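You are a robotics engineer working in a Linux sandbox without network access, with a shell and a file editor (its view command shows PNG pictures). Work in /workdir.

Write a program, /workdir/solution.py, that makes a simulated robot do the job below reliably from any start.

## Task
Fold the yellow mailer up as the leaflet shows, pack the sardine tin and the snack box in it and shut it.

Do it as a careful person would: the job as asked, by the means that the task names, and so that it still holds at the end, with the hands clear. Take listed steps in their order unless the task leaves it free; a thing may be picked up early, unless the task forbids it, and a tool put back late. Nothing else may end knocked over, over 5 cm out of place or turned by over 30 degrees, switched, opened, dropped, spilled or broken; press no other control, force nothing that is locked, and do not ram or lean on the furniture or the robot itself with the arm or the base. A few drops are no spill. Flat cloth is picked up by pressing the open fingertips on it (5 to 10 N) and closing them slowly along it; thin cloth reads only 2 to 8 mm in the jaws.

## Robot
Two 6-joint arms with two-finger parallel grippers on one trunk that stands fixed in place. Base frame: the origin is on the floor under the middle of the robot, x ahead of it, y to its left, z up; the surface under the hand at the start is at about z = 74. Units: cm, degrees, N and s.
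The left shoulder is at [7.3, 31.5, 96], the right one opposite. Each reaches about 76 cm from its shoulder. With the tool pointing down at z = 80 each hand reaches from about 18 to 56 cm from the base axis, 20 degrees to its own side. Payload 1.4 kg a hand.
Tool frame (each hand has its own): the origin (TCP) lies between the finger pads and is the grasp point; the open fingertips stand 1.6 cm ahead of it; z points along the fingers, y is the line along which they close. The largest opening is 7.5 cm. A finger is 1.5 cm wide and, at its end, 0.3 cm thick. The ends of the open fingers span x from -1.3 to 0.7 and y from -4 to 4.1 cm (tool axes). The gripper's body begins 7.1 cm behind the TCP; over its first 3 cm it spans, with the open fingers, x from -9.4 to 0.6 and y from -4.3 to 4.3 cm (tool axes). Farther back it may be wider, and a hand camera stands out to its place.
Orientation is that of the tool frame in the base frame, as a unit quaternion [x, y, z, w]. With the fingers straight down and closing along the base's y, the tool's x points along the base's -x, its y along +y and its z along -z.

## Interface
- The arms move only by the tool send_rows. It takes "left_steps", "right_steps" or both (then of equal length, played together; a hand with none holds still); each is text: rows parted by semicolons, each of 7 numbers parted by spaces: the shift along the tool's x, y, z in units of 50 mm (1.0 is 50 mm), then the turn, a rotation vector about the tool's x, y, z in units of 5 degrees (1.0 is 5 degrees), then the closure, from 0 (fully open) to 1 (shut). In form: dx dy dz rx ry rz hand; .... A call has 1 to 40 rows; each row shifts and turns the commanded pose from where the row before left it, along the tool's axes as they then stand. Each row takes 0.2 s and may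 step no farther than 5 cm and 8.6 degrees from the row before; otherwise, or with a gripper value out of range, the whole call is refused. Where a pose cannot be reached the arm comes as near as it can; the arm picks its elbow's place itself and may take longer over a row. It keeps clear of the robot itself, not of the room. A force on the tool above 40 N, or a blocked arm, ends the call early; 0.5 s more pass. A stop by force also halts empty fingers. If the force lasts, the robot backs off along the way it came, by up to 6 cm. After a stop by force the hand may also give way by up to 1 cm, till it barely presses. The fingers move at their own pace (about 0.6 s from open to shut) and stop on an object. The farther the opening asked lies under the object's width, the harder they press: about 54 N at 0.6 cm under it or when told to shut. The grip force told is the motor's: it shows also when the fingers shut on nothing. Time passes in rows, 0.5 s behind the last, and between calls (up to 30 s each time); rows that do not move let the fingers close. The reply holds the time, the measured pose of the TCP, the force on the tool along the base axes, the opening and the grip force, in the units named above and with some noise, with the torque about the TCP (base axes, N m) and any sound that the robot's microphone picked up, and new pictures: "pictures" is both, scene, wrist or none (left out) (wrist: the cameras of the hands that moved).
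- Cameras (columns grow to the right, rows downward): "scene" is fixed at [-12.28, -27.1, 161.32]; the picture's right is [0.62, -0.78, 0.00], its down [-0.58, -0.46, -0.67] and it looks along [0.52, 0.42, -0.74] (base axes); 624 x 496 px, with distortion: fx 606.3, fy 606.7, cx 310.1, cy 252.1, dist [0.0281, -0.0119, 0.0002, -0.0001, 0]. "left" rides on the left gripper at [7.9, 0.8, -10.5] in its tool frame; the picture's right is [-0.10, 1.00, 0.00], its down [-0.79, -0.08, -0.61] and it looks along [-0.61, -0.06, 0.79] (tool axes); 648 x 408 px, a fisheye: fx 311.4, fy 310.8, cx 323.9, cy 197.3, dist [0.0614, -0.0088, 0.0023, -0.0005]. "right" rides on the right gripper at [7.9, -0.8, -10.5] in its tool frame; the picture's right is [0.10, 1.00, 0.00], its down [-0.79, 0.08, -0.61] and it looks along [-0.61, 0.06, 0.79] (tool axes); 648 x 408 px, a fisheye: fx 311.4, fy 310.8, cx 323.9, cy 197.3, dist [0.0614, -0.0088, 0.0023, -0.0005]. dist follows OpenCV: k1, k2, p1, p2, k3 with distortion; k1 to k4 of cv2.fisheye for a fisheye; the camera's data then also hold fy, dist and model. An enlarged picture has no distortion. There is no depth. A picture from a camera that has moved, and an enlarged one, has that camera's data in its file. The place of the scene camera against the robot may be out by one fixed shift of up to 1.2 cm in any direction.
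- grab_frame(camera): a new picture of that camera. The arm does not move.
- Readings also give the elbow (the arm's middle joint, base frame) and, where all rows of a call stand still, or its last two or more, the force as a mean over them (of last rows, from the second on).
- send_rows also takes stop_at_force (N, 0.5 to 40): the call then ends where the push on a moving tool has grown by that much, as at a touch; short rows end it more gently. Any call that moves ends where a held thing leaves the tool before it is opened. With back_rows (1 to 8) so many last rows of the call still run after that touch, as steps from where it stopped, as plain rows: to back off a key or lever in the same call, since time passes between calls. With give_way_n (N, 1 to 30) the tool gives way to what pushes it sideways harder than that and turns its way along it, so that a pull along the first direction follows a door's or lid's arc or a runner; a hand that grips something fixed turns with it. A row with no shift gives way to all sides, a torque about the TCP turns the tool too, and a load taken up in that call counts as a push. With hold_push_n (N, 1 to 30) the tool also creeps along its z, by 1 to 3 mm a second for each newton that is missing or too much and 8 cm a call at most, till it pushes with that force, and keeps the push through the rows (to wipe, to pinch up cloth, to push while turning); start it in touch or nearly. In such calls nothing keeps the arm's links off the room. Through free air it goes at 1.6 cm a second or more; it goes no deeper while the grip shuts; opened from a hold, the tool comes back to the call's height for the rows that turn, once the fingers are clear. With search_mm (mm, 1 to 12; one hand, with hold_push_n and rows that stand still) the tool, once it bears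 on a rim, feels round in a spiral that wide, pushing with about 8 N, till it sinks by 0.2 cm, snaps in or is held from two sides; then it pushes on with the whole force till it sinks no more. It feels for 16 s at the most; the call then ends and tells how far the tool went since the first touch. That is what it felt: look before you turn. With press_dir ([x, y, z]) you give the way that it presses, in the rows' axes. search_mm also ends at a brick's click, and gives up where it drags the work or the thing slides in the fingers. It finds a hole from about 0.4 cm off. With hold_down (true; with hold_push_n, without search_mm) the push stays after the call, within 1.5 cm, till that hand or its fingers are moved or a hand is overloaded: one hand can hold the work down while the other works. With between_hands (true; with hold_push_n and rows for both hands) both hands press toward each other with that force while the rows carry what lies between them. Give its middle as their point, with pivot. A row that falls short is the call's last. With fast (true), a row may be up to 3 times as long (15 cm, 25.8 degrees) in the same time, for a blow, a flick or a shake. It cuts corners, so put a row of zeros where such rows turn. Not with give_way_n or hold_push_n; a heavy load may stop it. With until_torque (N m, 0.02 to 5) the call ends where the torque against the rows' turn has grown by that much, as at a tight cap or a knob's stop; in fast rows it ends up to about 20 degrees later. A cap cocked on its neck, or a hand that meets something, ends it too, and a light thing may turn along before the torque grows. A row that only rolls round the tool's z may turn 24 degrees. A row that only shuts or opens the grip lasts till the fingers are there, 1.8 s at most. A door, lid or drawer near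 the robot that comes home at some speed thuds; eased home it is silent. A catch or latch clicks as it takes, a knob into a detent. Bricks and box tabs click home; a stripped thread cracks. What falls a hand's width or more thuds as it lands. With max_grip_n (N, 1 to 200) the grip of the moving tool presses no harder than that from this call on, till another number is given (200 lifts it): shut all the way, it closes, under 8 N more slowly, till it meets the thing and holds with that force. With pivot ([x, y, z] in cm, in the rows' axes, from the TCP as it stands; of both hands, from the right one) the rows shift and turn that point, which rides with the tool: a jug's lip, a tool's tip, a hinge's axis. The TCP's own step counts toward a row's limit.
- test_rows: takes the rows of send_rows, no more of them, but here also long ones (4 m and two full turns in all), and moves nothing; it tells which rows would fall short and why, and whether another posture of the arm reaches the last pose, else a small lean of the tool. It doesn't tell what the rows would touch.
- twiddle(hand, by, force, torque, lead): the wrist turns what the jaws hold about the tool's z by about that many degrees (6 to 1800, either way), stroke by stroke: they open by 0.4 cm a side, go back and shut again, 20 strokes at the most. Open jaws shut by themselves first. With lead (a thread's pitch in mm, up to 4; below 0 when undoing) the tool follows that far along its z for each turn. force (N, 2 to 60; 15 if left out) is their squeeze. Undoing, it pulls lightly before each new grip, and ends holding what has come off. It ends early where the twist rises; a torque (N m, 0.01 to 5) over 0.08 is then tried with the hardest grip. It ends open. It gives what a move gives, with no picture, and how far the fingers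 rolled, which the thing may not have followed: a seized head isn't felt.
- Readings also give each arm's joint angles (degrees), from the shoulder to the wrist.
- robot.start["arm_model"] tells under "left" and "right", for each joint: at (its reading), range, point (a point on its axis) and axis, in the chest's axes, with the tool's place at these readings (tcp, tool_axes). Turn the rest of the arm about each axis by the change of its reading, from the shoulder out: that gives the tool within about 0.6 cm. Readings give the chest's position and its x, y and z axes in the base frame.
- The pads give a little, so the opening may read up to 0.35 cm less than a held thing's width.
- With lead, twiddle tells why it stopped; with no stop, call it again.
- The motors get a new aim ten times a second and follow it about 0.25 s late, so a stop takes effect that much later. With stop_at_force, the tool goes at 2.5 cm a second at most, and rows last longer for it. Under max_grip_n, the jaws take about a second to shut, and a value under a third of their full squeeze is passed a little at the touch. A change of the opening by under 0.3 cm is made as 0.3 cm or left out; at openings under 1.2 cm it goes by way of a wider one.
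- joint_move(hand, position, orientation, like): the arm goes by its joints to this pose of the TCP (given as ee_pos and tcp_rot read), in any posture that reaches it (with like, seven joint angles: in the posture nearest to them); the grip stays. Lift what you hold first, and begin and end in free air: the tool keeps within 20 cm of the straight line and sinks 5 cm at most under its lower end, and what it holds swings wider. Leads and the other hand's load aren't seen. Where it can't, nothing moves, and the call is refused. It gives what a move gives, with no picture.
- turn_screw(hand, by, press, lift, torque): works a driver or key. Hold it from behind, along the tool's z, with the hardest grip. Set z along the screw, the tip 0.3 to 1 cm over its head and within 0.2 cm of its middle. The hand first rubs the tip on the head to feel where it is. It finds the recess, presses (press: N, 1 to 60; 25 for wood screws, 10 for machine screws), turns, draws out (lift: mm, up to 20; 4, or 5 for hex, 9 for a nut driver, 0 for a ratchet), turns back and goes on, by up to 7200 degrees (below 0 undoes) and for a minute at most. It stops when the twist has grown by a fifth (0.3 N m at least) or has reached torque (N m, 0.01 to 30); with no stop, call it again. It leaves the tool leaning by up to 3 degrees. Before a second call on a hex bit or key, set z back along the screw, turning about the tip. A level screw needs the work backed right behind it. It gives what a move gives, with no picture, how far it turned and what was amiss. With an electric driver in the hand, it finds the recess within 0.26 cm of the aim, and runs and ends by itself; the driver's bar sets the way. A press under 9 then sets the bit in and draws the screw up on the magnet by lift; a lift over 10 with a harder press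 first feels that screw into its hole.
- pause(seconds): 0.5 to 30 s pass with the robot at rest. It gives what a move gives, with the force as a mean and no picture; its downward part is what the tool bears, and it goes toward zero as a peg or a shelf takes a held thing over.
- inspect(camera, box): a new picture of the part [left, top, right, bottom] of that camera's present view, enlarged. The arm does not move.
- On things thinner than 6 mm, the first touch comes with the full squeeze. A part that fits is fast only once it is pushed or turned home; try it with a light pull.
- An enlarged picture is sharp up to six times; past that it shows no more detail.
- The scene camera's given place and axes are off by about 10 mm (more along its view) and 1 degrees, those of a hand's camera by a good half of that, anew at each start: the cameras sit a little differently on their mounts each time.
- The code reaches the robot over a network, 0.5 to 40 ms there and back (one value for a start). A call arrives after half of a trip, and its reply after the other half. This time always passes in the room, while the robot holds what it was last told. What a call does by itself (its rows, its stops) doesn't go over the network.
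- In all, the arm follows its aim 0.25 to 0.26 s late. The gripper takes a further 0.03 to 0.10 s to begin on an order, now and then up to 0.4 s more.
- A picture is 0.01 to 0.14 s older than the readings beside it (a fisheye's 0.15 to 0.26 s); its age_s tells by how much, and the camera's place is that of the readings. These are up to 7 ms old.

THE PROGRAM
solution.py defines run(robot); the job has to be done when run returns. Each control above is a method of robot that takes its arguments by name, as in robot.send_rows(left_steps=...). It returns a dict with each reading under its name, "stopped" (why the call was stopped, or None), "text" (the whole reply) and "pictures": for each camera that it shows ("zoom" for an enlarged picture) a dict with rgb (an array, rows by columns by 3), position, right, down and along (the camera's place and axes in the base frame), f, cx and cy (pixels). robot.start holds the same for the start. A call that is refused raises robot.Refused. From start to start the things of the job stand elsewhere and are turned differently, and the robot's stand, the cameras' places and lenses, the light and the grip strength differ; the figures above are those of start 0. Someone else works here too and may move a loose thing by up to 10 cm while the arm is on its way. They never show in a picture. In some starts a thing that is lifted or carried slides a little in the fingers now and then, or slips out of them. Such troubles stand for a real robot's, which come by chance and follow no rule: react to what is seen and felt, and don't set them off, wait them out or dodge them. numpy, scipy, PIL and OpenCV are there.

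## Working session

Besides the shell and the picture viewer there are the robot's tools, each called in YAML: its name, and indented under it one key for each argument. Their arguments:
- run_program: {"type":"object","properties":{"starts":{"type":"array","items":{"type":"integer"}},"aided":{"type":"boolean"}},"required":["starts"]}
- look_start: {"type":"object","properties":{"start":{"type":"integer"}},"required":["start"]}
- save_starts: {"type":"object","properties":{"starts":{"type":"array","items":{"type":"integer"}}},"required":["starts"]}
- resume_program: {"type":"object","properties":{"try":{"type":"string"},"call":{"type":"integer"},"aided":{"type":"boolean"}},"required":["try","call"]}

Start 0 reads:
time: 0.0
left_ee_pos: [25.68, 59.08, 95.34]
left_tcp_rot: [0.0, 1.0, 0.005, -0.001]
left_force: [-0.4, -0.5, -0.4]
left_moment: [0.04, -0.01, 0.01]
left_opening: 7.5
left_grasp_force: 0.1
left_joint angles: [-50.2, 23.1, 0.0, 82.7, 73.7, 90.5, -50.1]
left_elbow: [13.9, 39.5, 120.3]
right_ee_pos: [29.85, -40.48, 94.69]
right_tcp_rot: [0.0, 1.0, -0.005, -0.004]
right_force: [0.6, 0.2, 0.0]
right_moment: [-0.04, 0.03, 0.02]
right_opening: 7.5
right_grasp_force: 0.1
right_joint angles: [-19.9, 7.1, 0.0, 104.7, 68.5, 90.7, -20.0]
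right_elbow: [11.01, -31.81, 122.19]
chest position: [0.01, -0.0, 96.0]
chest axes: [[1.0, 0.0, 0.0], [0.0, 1.0, 0.0], [0.0, 0.0, 1.0]]
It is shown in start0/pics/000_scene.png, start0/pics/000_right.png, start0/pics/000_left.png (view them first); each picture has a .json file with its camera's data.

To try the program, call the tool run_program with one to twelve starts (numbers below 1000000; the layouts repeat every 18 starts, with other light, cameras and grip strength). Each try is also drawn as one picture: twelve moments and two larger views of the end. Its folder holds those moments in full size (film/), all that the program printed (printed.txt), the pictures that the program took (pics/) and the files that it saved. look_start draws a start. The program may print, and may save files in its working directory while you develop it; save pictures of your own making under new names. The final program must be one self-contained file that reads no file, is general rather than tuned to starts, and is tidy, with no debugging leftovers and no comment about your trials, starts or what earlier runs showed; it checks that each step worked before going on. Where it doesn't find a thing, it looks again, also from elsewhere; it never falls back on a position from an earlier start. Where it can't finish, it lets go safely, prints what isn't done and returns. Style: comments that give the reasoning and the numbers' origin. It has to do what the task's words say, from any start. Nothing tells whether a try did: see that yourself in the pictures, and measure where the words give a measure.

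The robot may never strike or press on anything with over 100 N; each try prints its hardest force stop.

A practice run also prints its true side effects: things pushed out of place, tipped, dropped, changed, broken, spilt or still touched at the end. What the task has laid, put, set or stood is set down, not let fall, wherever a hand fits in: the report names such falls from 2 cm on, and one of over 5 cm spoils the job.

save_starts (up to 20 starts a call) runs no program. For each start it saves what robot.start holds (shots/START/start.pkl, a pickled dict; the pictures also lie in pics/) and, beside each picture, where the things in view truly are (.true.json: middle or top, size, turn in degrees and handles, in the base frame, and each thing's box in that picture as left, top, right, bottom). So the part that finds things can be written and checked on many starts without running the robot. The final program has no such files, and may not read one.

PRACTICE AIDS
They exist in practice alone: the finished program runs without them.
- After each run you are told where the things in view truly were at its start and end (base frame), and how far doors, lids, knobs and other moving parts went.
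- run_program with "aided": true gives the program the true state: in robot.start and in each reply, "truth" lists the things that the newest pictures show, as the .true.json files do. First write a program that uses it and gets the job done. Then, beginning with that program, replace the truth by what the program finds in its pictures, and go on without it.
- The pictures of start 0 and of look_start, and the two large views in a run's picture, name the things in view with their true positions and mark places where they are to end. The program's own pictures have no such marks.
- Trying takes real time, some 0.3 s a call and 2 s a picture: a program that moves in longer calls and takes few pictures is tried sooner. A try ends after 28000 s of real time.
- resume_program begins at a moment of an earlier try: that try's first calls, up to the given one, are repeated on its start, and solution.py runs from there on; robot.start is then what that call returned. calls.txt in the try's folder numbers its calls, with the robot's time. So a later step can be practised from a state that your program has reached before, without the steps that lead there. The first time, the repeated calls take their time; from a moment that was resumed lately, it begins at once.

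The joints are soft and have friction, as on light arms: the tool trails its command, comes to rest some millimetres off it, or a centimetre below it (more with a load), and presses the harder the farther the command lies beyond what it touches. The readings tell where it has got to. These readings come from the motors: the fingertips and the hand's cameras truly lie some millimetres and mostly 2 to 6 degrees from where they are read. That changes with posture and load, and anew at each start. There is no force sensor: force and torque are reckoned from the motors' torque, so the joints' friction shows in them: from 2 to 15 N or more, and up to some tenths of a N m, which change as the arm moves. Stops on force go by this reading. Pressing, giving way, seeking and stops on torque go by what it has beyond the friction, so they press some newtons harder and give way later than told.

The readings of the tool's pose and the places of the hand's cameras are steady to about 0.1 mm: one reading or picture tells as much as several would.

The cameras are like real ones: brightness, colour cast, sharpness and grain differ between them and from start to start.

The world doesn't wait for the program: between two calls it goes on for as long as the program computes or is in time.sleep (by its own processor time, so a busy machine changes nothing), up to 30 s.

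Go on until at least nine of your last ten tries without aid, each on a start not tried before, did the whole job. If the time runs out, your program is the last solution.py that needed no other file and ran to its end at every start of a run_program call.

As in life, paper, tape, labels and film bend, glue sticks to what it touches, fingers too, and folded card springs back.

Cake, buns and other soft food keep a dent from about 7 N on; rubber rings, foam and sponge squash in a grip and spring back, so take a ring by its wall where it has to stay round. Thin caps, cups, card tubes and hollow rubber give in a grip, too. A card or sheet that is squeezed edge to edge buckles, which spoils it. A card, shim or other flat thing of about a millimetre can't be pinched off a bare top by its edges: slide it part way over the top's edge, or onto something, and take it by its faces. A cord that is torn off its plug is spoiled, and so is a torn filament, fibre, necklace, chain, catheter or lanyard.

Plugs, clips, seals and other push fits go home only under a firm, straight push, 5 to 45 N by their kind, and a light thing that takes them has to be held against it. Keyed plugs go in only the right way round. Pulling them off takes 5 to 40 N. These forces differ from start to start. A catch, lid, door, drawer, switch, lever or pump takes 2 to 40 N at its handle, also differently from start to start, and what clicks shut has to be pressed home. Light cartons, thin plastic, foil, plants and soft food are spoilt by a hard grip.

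```bash
cd /workdir; ls -laR . | head -50; cat start0/pics/*.json; nproc; free -g; python3 -c "import cv2, numpy, scipy; print(cv2.__version__, numpy.__version__, scipy.__version__)"; pip list 2>/dev/null
```

```text
.:
total 16
drwxr-xr-x  4 agent agent 4096 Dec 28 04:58 .
drwxr-xr-x 22 root  root  4096 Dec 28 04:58 ..
drwxr-xr-x  2 agent agent 4096 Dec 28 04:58 pics
drwxr-xr-x  3 agent agent 4096 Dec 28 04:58 start0

./pics:
total 8
drwxr-xr-x 2 agent agent 4096 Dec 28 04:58 .
drwxr-xr-x 4 agent agent 4096 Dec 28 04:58 ..

./start0:
total 12
drwxr-xr-x 3 agent agent 4096 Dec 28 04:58 .
drwxr-xr-x 4 agent agent 4096 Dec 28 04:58 ..
drwxr-xr-x 2 agent agent 4096 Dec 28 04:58 pics

./start0/pics:
total 1132
drwxr-xr-x 2 agent agent   4096 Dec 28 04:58 .
drwxr-xr-x 3 agent agent   4096 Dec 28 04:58 ..
-rw-r--r-- 1 agent agent    273 Jan  1  1970 000_left.json
-rw-r--r-- 1 agent agent 318072 Jan  1  1970 000_left.png
-rw-r--r-- 1 agent agent    272 Jan  1  1970 000_right.json
-rw-r--r-- 1 agent agent 375373 Jan  1  1970 000_right.png
-rw-r--r-- 1 agent agent    276 Jan  1  1970 000_scene.json
-rw-r--r-- 1 agent agent 441974 Jan  1  1970 000_scene.png
{"position": [17.77, 59.7, 105.82], "right": [0.0975, 0.9952, 0.0101], "down": [0.7886, -0.0834, 0.6093], "along": [0.6072, -0.0514, -0.7929], "f": 311.4, "cx": 323.9, "cy": 197.3, "fy": 310.8, "dist": [0.0614, -0.0088, 0.0023, -0.0005], "model": "fisheye", "age_s": 0.227}{"position": [22.08, -41.1, 105.25], "right": [-0.098, 0.9951, -0.0107], "down": [0.7926, 0.0844, 0.6039], "along": [0.6019, 0.0507, -0.797], "f": 311.4, "cx": 323.9, "cy": 197.3, "fy": 310.8, "dist": [0.0614, -0.0088, 0.0023, -0.0005], "model": "fisheye", "age_s": 0.223}{"position": [-12.28, -27.1, 161.32], "right": [0.6244, -0.7811, 0.0], "down": [-0.5788,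 -0.4627, -0.6714], "along": [0.5244, 0.4193, -0.7411], "f": 606.3, "cx": 310.1, "cy": 252.1, "fy": 606.7, "dist": [0.0281, -0.0119, 0.0002, -0.0001, 0], "model": "radial", "age_s": 0.048}2
               total        used        free      shared  buff/cache   available
Mem:               3           0           3           0           0           3
Swap:              0           0           0
4.12.0 2.3.5 1.16.1
```

View /workdir/start0/pics/000_scene.png

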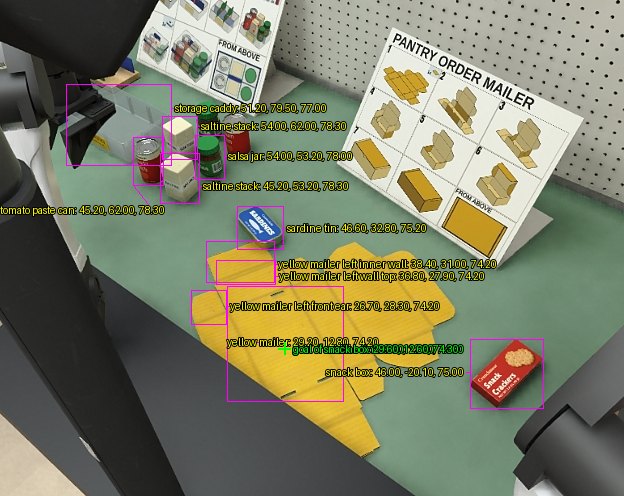

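View /workdir/start0/pics/000_right.png

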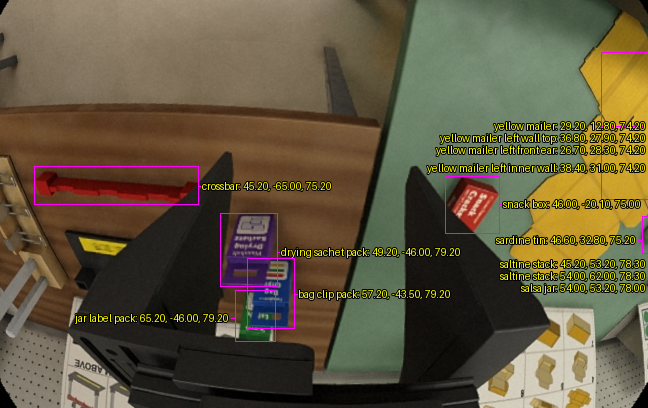

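View /workdir/start0/pics/000_left.png

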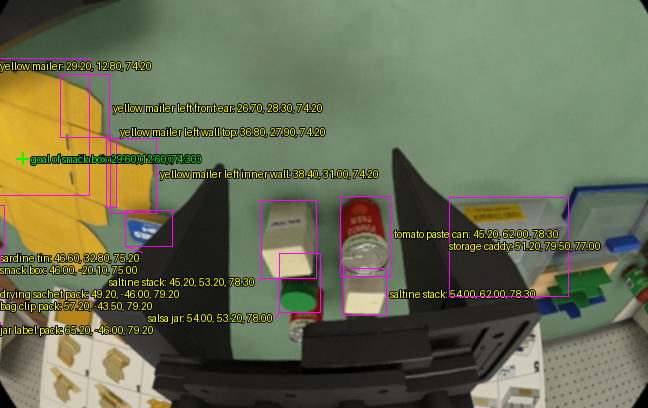

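save_starts:
  starts: [0,1,2,3,4,5,6,7,8,9,10,11,12,13,14,15,16,17]

```text
shots/0: start.pkl, pics/000_scene.true.json, pics/000_right.true.json, pics/000_left.true.json
shots/1: start.pkl, pics/000_scene.true.json, pics/000_right.true.json, pics/000_left.true.json
shots/2: start.pkl, pics/000_scene.true.json, pics/000_right.true.json, pics/000_left.true.json
shots/3: start.pkl, pics/000_scene.true.json, pics/000_right.true.json, pics/000_left.true.json
shots/4: start.pkl, pics/000_scene.true.json, pics/000_right.true.json, pics/000_left.true.json
shots/5: start.pkl, pics/000_scene.true.json, pics/000_right.true.json, pics/000_left.true.json
shots/6: start.pkl, pics/000_scene.true.json, pics/000_right.true.json, pics/000_left.true.json
shots/7: start.pkl, pics/000_scene.true.json, pics/000_right.true.json, pics/000_left.true.json
shots/8: start.pkl, pics/000_scene.true.json, pics/000_right.true.json, pics/000_left.true.json
shots/9: start.pkl, pics/000_scene.true.json, pics/000_right.true.json, pics/000_left.true.json
shots/10: start.pkl, pics/000_scene.true.json, pics/000_right.true.json, pics/000_left.true.json
shots/11: start.pkl, pics/000_scene.true.json, pics/000_right.true.json, pics/000_left.true.json
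shots/12: start.pkl, pics/000_scene.true.json, pics/000_right.true.json, pics/000_left.true.json
shots/13: start.pkl, pics/000_scene.true.json, pics/000_right.true.json, pics/000_left.true.json
shots/14: start.pkl, pics/000_scene.true.json, pics/000_right.true.json, pics/000_left.true.json
shots/15: start.pkl, pics/000_scene.true.json, pics/000_right.true.json, pics/000_left.true.json
shots/16: start.pkl, pics/000_scene.true.json, pics/000_right.true.json, pics/000_left.true.json
shots/17: start.pkl, pics/000_scene.true.json, pics/000_right.true.json, pics/000_left.true.json
```

```bash
cd /workdir; cat > solution.py <<'E'
def run(robot):
    print({k:v for k,v in robot.start.items() if k not in('pictures',)})
    r=robot.inspect(camera='scene',box=[330,20,590,270])
    r=robot.inspect(camera='scene',box=[350,40,470,140])
    r=robot.inspect(camera='scene',box=[430,50,560,160])
    r=robot.inspect(camera='scene',box=[340,100,460,220])
    r=robot.inspect(camera='scene',box=[420,130,550,260])
    r=robot.inspect(camera='scene',box=[180,220,470,470])
    r=robot.inspect(camera='scene',box=[180,220,330,360])
    r=robot.inspect(camera='scene',box=[270,340,400,470])
    r=robot.inspect(camera='scene',box=[310,230,470,400])
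    print(r['text'])
    print({k:v for k,v in r['pictures']['zoom'].items() if k!='rgb'})
E
```

```text
(no output)
```

run_program:
  starts: [0]
  aided: true

```text
start 0: the program ran to its end; ended at 0 s after 9 calls; force stops 0; side effects: none; picture: runs/002_start0/film.png
truly, at the start (base frame, cm): yellow mailer middle [29.2, 12.8, 74.2], turned -117.0 degrees; sardine tin middle [46.6, 32.8, 75.2], turned -108.0 degrees; yellow mailer inside top [29.6, 12.6, 74.3], turned -117.0 degrees; snack box middle [46.0, -20.1, 75.0], turned -10.0 degrees; tomato paste can middle [45.2, 62.0, 78.3], turned -83.0 degrees; saltine stack middle [45.2, 53.2, 78.3], turned -83.0 degrees; drying sachet pack middle [49.2, -46.0, 79.2], turned -83.0 degrees; bag clip pack middle [57.2, -43.5, 79.2], turned -86.0 degrees; saltine stack middle [54.0, 62.0, 78.3], turned -97.0 degrees; salsa jar middle [54.0, 53.2, 78.0], turned -97.0 degrees; crossbar middle [45.2, -65.0, 75.2], turned -90.0 degrees; yellow mailer left inner wall middle [38.4, 31.0, 74.2], turned to -0.0 degrees (shut 90.0, open 0.0); yellow mailer left front ear middle [26.7, 28.3, 74.2], turned to -0.0 degrees (shut 90.0, open 0.0); storage caddy middle [51.2, 79.5, 77.0], turned -90.0 degrees; yellow mailer left wall top middle [36.8, 27.9, 74.2], turned to -0.0 degrees (shut 90.0, open 0.0); jar label pack middle [65.2, -46.0, 79.2], turned -96.0 degrees
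truly, at the end (base frame, cm): yellow mailer middle [29.2, 12.8, 74.2], turned -117.0 degrees; sardine tin middle [46.6, 32.8, 75.2], turned -108.0 degrees; yellow mailer inside top [29.6, 12.6, 74.3], turned -117.0 degrees; snack box middle [46.0, -20.1, 75.0], turned -10.0 degrees; tomato paste can middle [45.2, 62.0, 78.3], turned -83.0 degrees; saltine stack middle [45.2, 53.2, 78.3], turned -83.0 degrees; drying sachet pack middle [49.2, -46.0, 79.2], turned -83.0 degrees; bag clip pack middle [57.2, -43.5, 79.2], turned -86.0 degrees; saltine stack middle [54.0, 62.0, 78.3], turned -97.0 degrees; salsa jar middle [54.0, 53.2, 78.0], turned -97.0 degrees; crossbar middle [45.2, -65.0, 75.2], turned -90.0 degrees; yellow mailer left inner wall middle [38.4, 31.0, 74.2], turned to -0.0 degrees (shut 90.0, open 0.0); yellow mailer left front ear middle [26.7, 28.3, 74.2], turned to -0.0 degrees (shut 90.0, open 0.0); storage caddy middle [51.2, 79.5, 77.0], turned -90.0 degrees; yellow mailer left wall top middle [36.8, 27.9, 74.2], turned to -0.0 degrees (shut 90.0, open 0.0); jar label pack middle [65.2, -46.0, 79.2], turned -96.0 degrees
truly, parts that move: yellow mailer left inner wall turns from 90 (shut) to 0 (open) degrees: -0 at the start, -0 to -0 on the way, -0 at the end; yellow mailer left front ear turns from 90 (shut) to 0 (open) degrees: -0 at the start, -0 to -0 on the way, -0 at the end; yellow mailer left wall top turns from 90 (shut) to 0 (open) degrees: -0 at the start, -0 to -0 on the way, -0 at the end
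.1, 74.1]], 'moves': 'turns', 'axis': [0.89, -0.45, 0.0], 'pivot': [37.0, 28.2, 74.2], 'now': -0.0, 'shut_open': [90.0, 0.0]}, {'name': 'yellow mailer left front ear', 'centre': [26.7, 28.3, 74.2], 'handles': [[28.1, 30.1, 74.2]], 'moves': 'turns', 'axis': [0.89, -0.45, 0.0], 'pivot': [25.3, 25.9, 74.2], 'now': -0.0, 'shut_open': [90.0, 0.0]}, {'name': 'storage caddy', 'centre': [51.2, 79.5, 77.0], 'size': [20.4, 13.7, 6.0], 'yaw': -90.0, 'tilt': 0, 'foot_top_z': [74.0, 80.0]}, {'name': 'yellow mailer left wall top', 'centre': [36.8, 27.9, 74.2], 'moves': 'turns', 'axis': [0.89, -0.45, 0.0], 'pivot': [36.7, 27.6, 74.2], 'now': -0.0, 'shut_open': [90.0, 0.0]}, {'name': 'jar label pack', 'centre': [65.2, -46.0, 79.2], 'size': [4.6, 2.2, 10.4], 'yaw': -96.0, 'tilt': 0, 'foot_top_z': [74.0, 84.4]}], 'arm_model': {'left': {'at': [-50.17, 23.13, 0.0, 82.72, 73.74, 90.49, -50.13], 'range': [[-148.0, 173.0], [-88.0, 118.0], [0.0, 0.0], [2.0, 175.0], [-88.0, 88.0], [2.0, 178.0], [-118.0, 118.0]], 'point': [[6.0, 30.0, -4.09], [7.28, 31.53, 0.0], [7.28, 31.53, 0.0], [13.93, 39.5, 24.28], [30.07, 58.86, 23.36], [32.64, 61.93, 15.99], [30.1, 58.94, 12.43]], 'axis': [[0.0, 0.0, -1.0], [-0.7679, 0.6406, 0.0], [0.0, 0.0, 0.0], [-0.7679, 0.6406, 0.0], [-0.7679, 0.6406, 0.0], [0.6405, 0.7679, 0.0072], [0.002, -0.0111, 0.9999]], 'slides': [False, False, False, False, False, False, False], 'tcp': [25.67, 59.08, -0.66], 'tool_axes': [[-1.0, -0.0006, 0.002], [-0.0006, 0.9999, 0.0111], [-0.002, 0.0111, -0.9999]]}, 'right': {'at': [-19.95, 7.14, 0.0, 104.66, 68.47, 90.74, -19.98], 'range': [[-148.0, 173.0], [-88.0, 118.0], [0.0, 0.0], [2.0, 175.0], [-88.0, 88.0], [2.0, 178.0], [-118.0, 118.0]], 'point': [[6.0, -30.0, -4.09], [7.88, -30.68, 0.0], [7.88, -30.68, 0.0], [10.96, -31.8, 26.2], [34.44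, -40.32, 22.67], [38.12, -41.66, 15.25], [34.38, -40.35, 11.74]], 'axis': [[0.0, 0.0, 1.0], [0.3412, 0.94, 0.0], [0.0, 0.0, 0.0], [0.3412, 0.94, 0.0], [0.3412, 0.94, 0.0], [-0.94, 0.3412, 0.0047], [-0.0088, -0.0106, -0.9999]], 'slides': [False, False, False, False, False, False, False], 'tcp': [29.86, -40.49, -1.32], 'tool_axes': [[-1.0, -0.0006, 0.0088], [-0.0007, 0.9999, -0.0106], [-0.0088, -0.0106, -0.9999]]}}}
2.93 times; it has an f, cx and cy of its own
{'position': array([-12.28, -27.1 , 161.32]), 'right': array([ 0.6244, -0.7811,  0.    ]), 'down': array([-0.5788, -0.4627, -0.6714]), 'along': array([ 0.5244,  0.4193, -0.7411]), 'f': 1775.2, 'cx': 78.3, 'cy': 64.4, 'age_s': 0.087}
```

```bash
cd /workdir; ls -R runs | head -50; cat runs/002_start0/printed.txt | head -c 7000; echo; cat shots/0/pics/000_scene.true.json
```

```text
runs:
002_start0

runs/002_start0:
calls.txt
film
film.png
pics
printed.txt
solution.py

runs/002_start0/film:
00_0s.png
01_0s.png
02_0s.png
03_0s.png
04_0s.png
05_0s.png
06_0s.png
07_0s.png
08_0s.png
09_0s.png
10_0s.png
11_0s.png

runs/002_start0/pics:
000_left.json
000_left.png
000_right.json
000_right.png
000_scene.json
000_scene.png
001_zoom.json
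001_zoom.png
002_zoom.json
002_zoom.png
003_zoom.json
003_zoom.png
004_zoom.json
004_zoom.png
005_zoom.json
005_zoom.png
006_zoom.json
006_zoom.png
007_zoom.json
007_zoom.png
008_zoom.json
008_zoom.png
009_zoom.json
009_zoom.png
{'stopped': None, 'text': 'time: 0.0\nleft_ee_pos: [25.68, 59.08, 95.34]\nleft_tcp_rot: [0.0, 1.0, 0.005, -0.001]\nleft_force: [-0.4, -0.5, -0.4]\nleft_moment: [0.04, -0.01, 0.01]\nleft_opening: 7.5\nleft_grasp_force: 0.1\nleft_joint angles: [-50.2, 23.1, 0.0, 82.7, 73.7, 90.5, -50.1]\nleft_elbow: [13.9, 39.5, 120.3]\nright_ee_pos: [29.85, -40.48, 94.69]\nright_tcp_rot: [0.0, 1.0, -0.005, -0.004]\nright_force: [0.6, 0.2, 0.0]\nright_moment: [-0.04, 0.03, 0.02]\nright_opening: 7.5\nright_grasp_force: 0.1\nright_joint angles: [-19.9, 7.1, 0.0, 104.7, 68.5, 90.7, -20.0]\nright_elbow: [11.01, -31.81, 122.19]\nchest position: [0.01, -0.0, 96.0]\nchest axes: [[1.0, 0.0, 0.0], [0.0, 1.0, 0.0], [0.0, 0.0, 1.0]]', 'time': 0.0, 'left_ee_pos': [25.68, 59.08, 95.34], 'left_tcp_rot': [0.0, 1.0, 0.005, -0.001], 'left_force': [-0.4, -0.5, -0.4], 'left_moment': [0.04, -0.01, 0.01], 'left_opening': 7.5, 'left_grasp_force': 0.1, 'left_joint angles': [-50.2, 23.1, 0.0, 82.7, 73.7, 90.5, -50.1], 'left_elbow': [13.9, 39.5, 120.3], 'right_ee_pos': [29.85, -40.48, 94.69], 'right_tcp_rot': [0.0, 1.0, -0.005, -0.004], 'right_force': [0.6, 0.2, 0.0], 'right_moment': [-0.04, 0.03, 0.02], 'right_opening': 7.5, 'right_grasp_force': 0.1, 'right_joint angles': [-19.9, 7.1, 0.0, 104.7, 68.5, 90.7, -20.0], 'right_elbow': [11.01, -31.81, 122.19], 'chest position': [0.01, -0.0, 96.0], 'chest axes': [[1.0, 0.0, 0.0], [0.0, 1.0, 0.0], [0.0, 0.0, 1.0]], 'truth': [{'name': 'yellow mailer', 'centre': [29.2, 12.8, 74.2], 'size': [20.6, 12.3, 0.3], 'yaw': -117.0, 'tilt': 0, 'foot_top_z':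 [74.0, 74.3]}, {'name': 'sardine tin', 'centre': [46.6, 32.8, 75.2], 'size': [10.4, 5.6, 2.0], 'yaw': -108.0, 'tilt': 3, 'foot_top_z': [74.0, 76.4]}, {'name': 'yellow mailer inside', 'top': [29.6, 12.6, 74.3], 'size': [16.2, 9.6], 'yaw': -117.0}, {'name': 'snack box', 'centre': [46.0, -20.1, 75.0], 'size': [11.5, 5.2, 2.0], 'yaw': -10.0, 'tilt': 0, 'foot_top_z': [74.0, 76.0]}, {'name': 'tomato paste can', 'centre': [45.2, 62.0, 78.3], 'size': [5.2, 5.2, 8.6], 'yaw': -83.0, 'tilt': 0, 'foot_top_z': [74.0, 82.6]}, {'name': 'saltine stack', 'centre': [45.2, 53.2, 78.3], 'size': [4.9, 4.9, 8.6], 'yaw': -83.0, 'tilt': 0, 'foot_top_z': [74.0, 82.6]}, {'name': 'drying sachet pack', 'centre': [49.2, -46.0, 79.2], 'size': [4.6, 2.2, 10.4], 'yaw': -83.0, 'tilt': 0, 'foot_top_z': [74.0, 84.4]}, {'name': 'bag clip pack', 'centre': [57.2, -43.5, 79.2], 'size': [4.6, 2.2, 10.4], 'yaw': -86.0, 'tilt': 0, 'foot_top_z': [74.0, 84.4]}, {'name': 'saltine stack', 'centre': [54.0, 62.0, 78.3], 'size': [4.9, 4.9, 8.6], 'yaw': -97.0, 'tilt': 0, 'foot_top_z': [74.0, 82.6]}, {'name': 'salsa jar', 'centre': [54.0, 53.2, 78.0], 'size': [5.2, 5.2, 8.0], 'yaw': -97.0, 'tilt': 0, 'foot_top_z': [74.0, 82.0]}, {'name': 'crossbar', 'centre': [45.2, -65.0, 75.2], 'size': [25.4, 2.4, 2.5], 'yaw': -90.0, 'tilt': 0, 'foot_top_z': [74.0, 76.5]}, {'name': 'yellow mailer left inner wall', 'centre': [38.4, 31.0, 74.2], 'handles': [[39.4, 33.1, 74.1]], 'moves': 'turns', 'axis': [0.89, -0.45, 0.0], 'pivot': [37.0, 28.2, 74.2], 'now': -0.0, 'shut_open': [90.0, 0.0]}, {'name': 'yellow mailer left front ear', 'centre': [26.7, 28.3, 74.2], 'handles': [[28.1, 30.1, 74.2]], 'moves': 'turns', 'axis': [0.89, -0.45, 0.0], 'pivot': [25.3, 25.9, 74.2], 'now': -0.0, 'shut_open': [90.0, 0.0]}, {'name': 'storage caddy', 'centre':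 [51.2, 79.5, 77.0], 'size': [20.4, 13.7, 6.0], 'yaw': -90.0, 'tilt': 0, 'foot_top_z': [74.0, 80.0]}, {'name': 'yellow mailer left wall top', 'centre': [36.8, 27.9, 74.2], 'moves': 'turns', 'axis': [0.89, -0.45, 0.0], 'pivot': [36.7, 27.6, 74.2], 'now': -0.0, 'shut_open': [90.0, 0.0]}, {'name': 'jar label pack', 'centre': [65.2, -46.0, 79.2], 'size': [4.6, 2.2, 10.4], 'yaw': -96.0, 'tilt': 0, 'foot_top_z': [74.0, 84.4]}], 'arm_model': {'left': {'at': [-50.17, 23.13, 0.0, 82.72, 73.74, 90.49, -50.13], 'range': [[-148.0, 173.0], [-88.0, 118.0], [0.0, 0.0], [2.0, 175.0], [-88.0, 88.0], [2.0, 178.0], [-118.0, 118.0]], 'point': [[6.0, 30.0, -4.09], [7.28, 31.53, 0.0], [7.28, 31.53, 0.0], [13.93, 39.5, 24.28], [30.07, 58.86, 23.36], [32.64, 61.93, 15.99], [30.1, 58.94, 12.43]], 'axis': [[0.0, 0.0, -1.0], [-0.7679, 0.6406, 0.0], [0.0, 0.0, 0.0], [-0.7679, 0.6406, 0.0], [-0.7679, 0.6406, 0.0], [0.6405, 0.7679, 0.0072], [0.002, -0.0111, 0.9999]], 'slides': [False, False, False, False, False, False, False], 'tcp': [25.67, 59.08, -0.66], 'tool_axes': [[-1.0, -0.0006, 0.002], [-0.0006, 0.9999, 0.0111], [-0.002, 0.0111, -0.9999]]}, 'right': {'at': [-19.95, 7.14, 0.0, 104.66, 68.47, 90.74, -19.98], 'range': [[-148.0, 173.0], [-88.0, 118.0], [0.0, 0.0], [2.0, 175.0], [-88.0, 88.0], [2.0, 178.0], [-118.0, 118.0]], 'point': [[6.0, -30.0, -4.09], [7.88, -30.68, 0.0], [7.88, -30.68, 0.0], [10.96, -31.8, 26.2], [34.44, -40.32, 22.67], [38.12, -41.66, 15.25], [34.38, -40.35, 11.74]], 'axis': [[0.0, 0.0, 1.0], [0.3412, 0.94, 0.0], [0.0, 0.0, 0.0], [0.3412, 0.94, 0.0], [0.3412, 0.94, 0.0], [-0.94, 0.3412, 0.0047], [-0.0088, -0.0106, -0.9999]], 'slides': [False, False, False, False, False, False, False], 'tcp': [29.86, -40.49, -1.32], 'tool_axes': [[-1.0, -0.0006, 0.0088], [-0.0007, 0.9999, -0.0106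], [-0.0088, -0.0106, -0.9999]]}}}
2.93 times; it has an f, cx and cy of its own
{'position': array([-12.28, -27.1 , 161.32]), 'right': array([ 0.6244, -0.7811,  0.    ]), 'down': array([-0.5788, -0.4627, -0.6714]), 'along': array([ 0.5244,  0.4193, -0.7411]), 'f': 1775.2, 'cx': 78.3, 'cy': 64.4, 'age_s': 0.087}

{"time_s": 0.0, "things": [{"name": "yellow mailer", "centre": [29.2, 12.8, 74.2], "size": [20.6, 12.3, 0.3], "yaw": -117.0, "tilt": 0, "foot_top_z": [74.0, 74.3], "box": [227, 286, 343, 401]}, {"name": "sardine tin", "centre": [46.6, 32.8, 75.2], "size": [10.4, 5.6, 2.0], "yaw": -108.0, "tilt": 3, "foot_top_z": [74.0, 76.4], "box": [237, 206, 283, 249]}, {"name": "yellow mailer inside", "top": [29.6, 12.6, 74.3], "size": [16.2, 9.6], "yaw": -117.0}, {"name": "snack box", "centre": [46.0, -20.1, 75.0], "size": [11.5, 5.2, 2.0], "yaw": -10.0, "tilt": 0, "foot_top_z": [74.0, 76.0], "box": [470, 339, 543, 408]}, {"name": "tomato paste can", "centre": [45.2, 62.0, 78.3], "size": [5.2, 5.2, 8.6], "yaw": -83.0, "tilt": 0, "foot_top_z": [74.0, 82.6], "box": [133, 137, 163, 185]}, {"name": "saltine stack", "centre": [45.2, 53.2, 78.3], "size": [4.9, 4.9, 8.6], "yaw": -83.0, "tilt": 0, "foot_top_z": [74.0, 82.6], "box": [160, 153, 199, 203]}, {"name": "drying sachet pack", "centre": [49.2, -46.0, 79.2], "size": [4.6, 2.2, 10.4], "yaw": -83.0, "tilt": 0, "foot_top_z": [74.0, 84.4]}, {"name": "bag clip pack", "centre": [57.2, -43.5, 79.2], "size": [4.6, 2.2, 10.4], "yaw": -86.0, "tilt": 0, "foot_top_z": [74.0, 84.4]}, {"name": "saltine stack", "centre": [54.0, 62.0, 78.3], "size": [4.9, 4.9, 8.6], "yaw": -97.0, "tilt": 0, "foot_top_z": [74.0, 82.6], "box": [162, 116, 197, 159]}, {"name": "salsa jar", "centre": [54.0, 53.2, 78.0], "size": [5.2, 5.2, 8.0], "yaw": -97.0, "tilt":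 0, "foot_top_z": [74.0, 82.0], "box": [195, 135, 224, 179]}, {"name": "crossbar", "centre": [45.2, -65.0, 75.2], "size": [25.4, 2.4, 2.5], "yaw": -90.0, "tilt": 0, "foot_top_z": [74.0, 76.5]}, {"name": "yellow mailer left inner wall", "centre": [38.4, 31.0, 74.2], "handles": [[39.4, 33.1, 74.1]], "moves": "turns", "axis": [0.89, -0.45, 0.0], "pivot": [37.0, 28.2, 74.2], "now": -0.0, "shut_open": [90.0, 0.0], "box": [206, 241, 274, 282]}, {"name": "yellow mailer left front ear", "centre": [26.7, 28.3, 74.2], "handles": [[28.1, 30.1, 74.2]], "moves": "turns", "axis": [0.89, -0.45, 0.0], "pivot": [25.3, 25.9, 74.2], "now": -0.0, "shut_open": [90.0, 0.0], "box": [191, 290, 226, 324]}, {"name": "storage caddy", "centre": [51.2, 79.5, 77.0], "size": [20.4, 13.7, 6.0], "yaw": -90.0, "tilt": 0, "foot_top_z": [74.0, 80.0], "box": [66, 84, 171, 165]}, {"name": "yellow mailer left wall top", "centre": [36.8, 27.9, 74.2], "moves": "turns", "axis": [0.89, -0.45, 0.0], "pivot": [36.7, 27.6, 74.2], "now": -0.0, "shut_open": [90.0, 0.0], "box": [216, 260, 275, 284]}, {"name": "jar label pack", "centre": [65.2, -46.0, 79.2], "size": [4.6, 2.2, 10.4], "yaw": -96.0, "tilt": 0, "foot_top_z": [74.0, 84.4]}]}
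```

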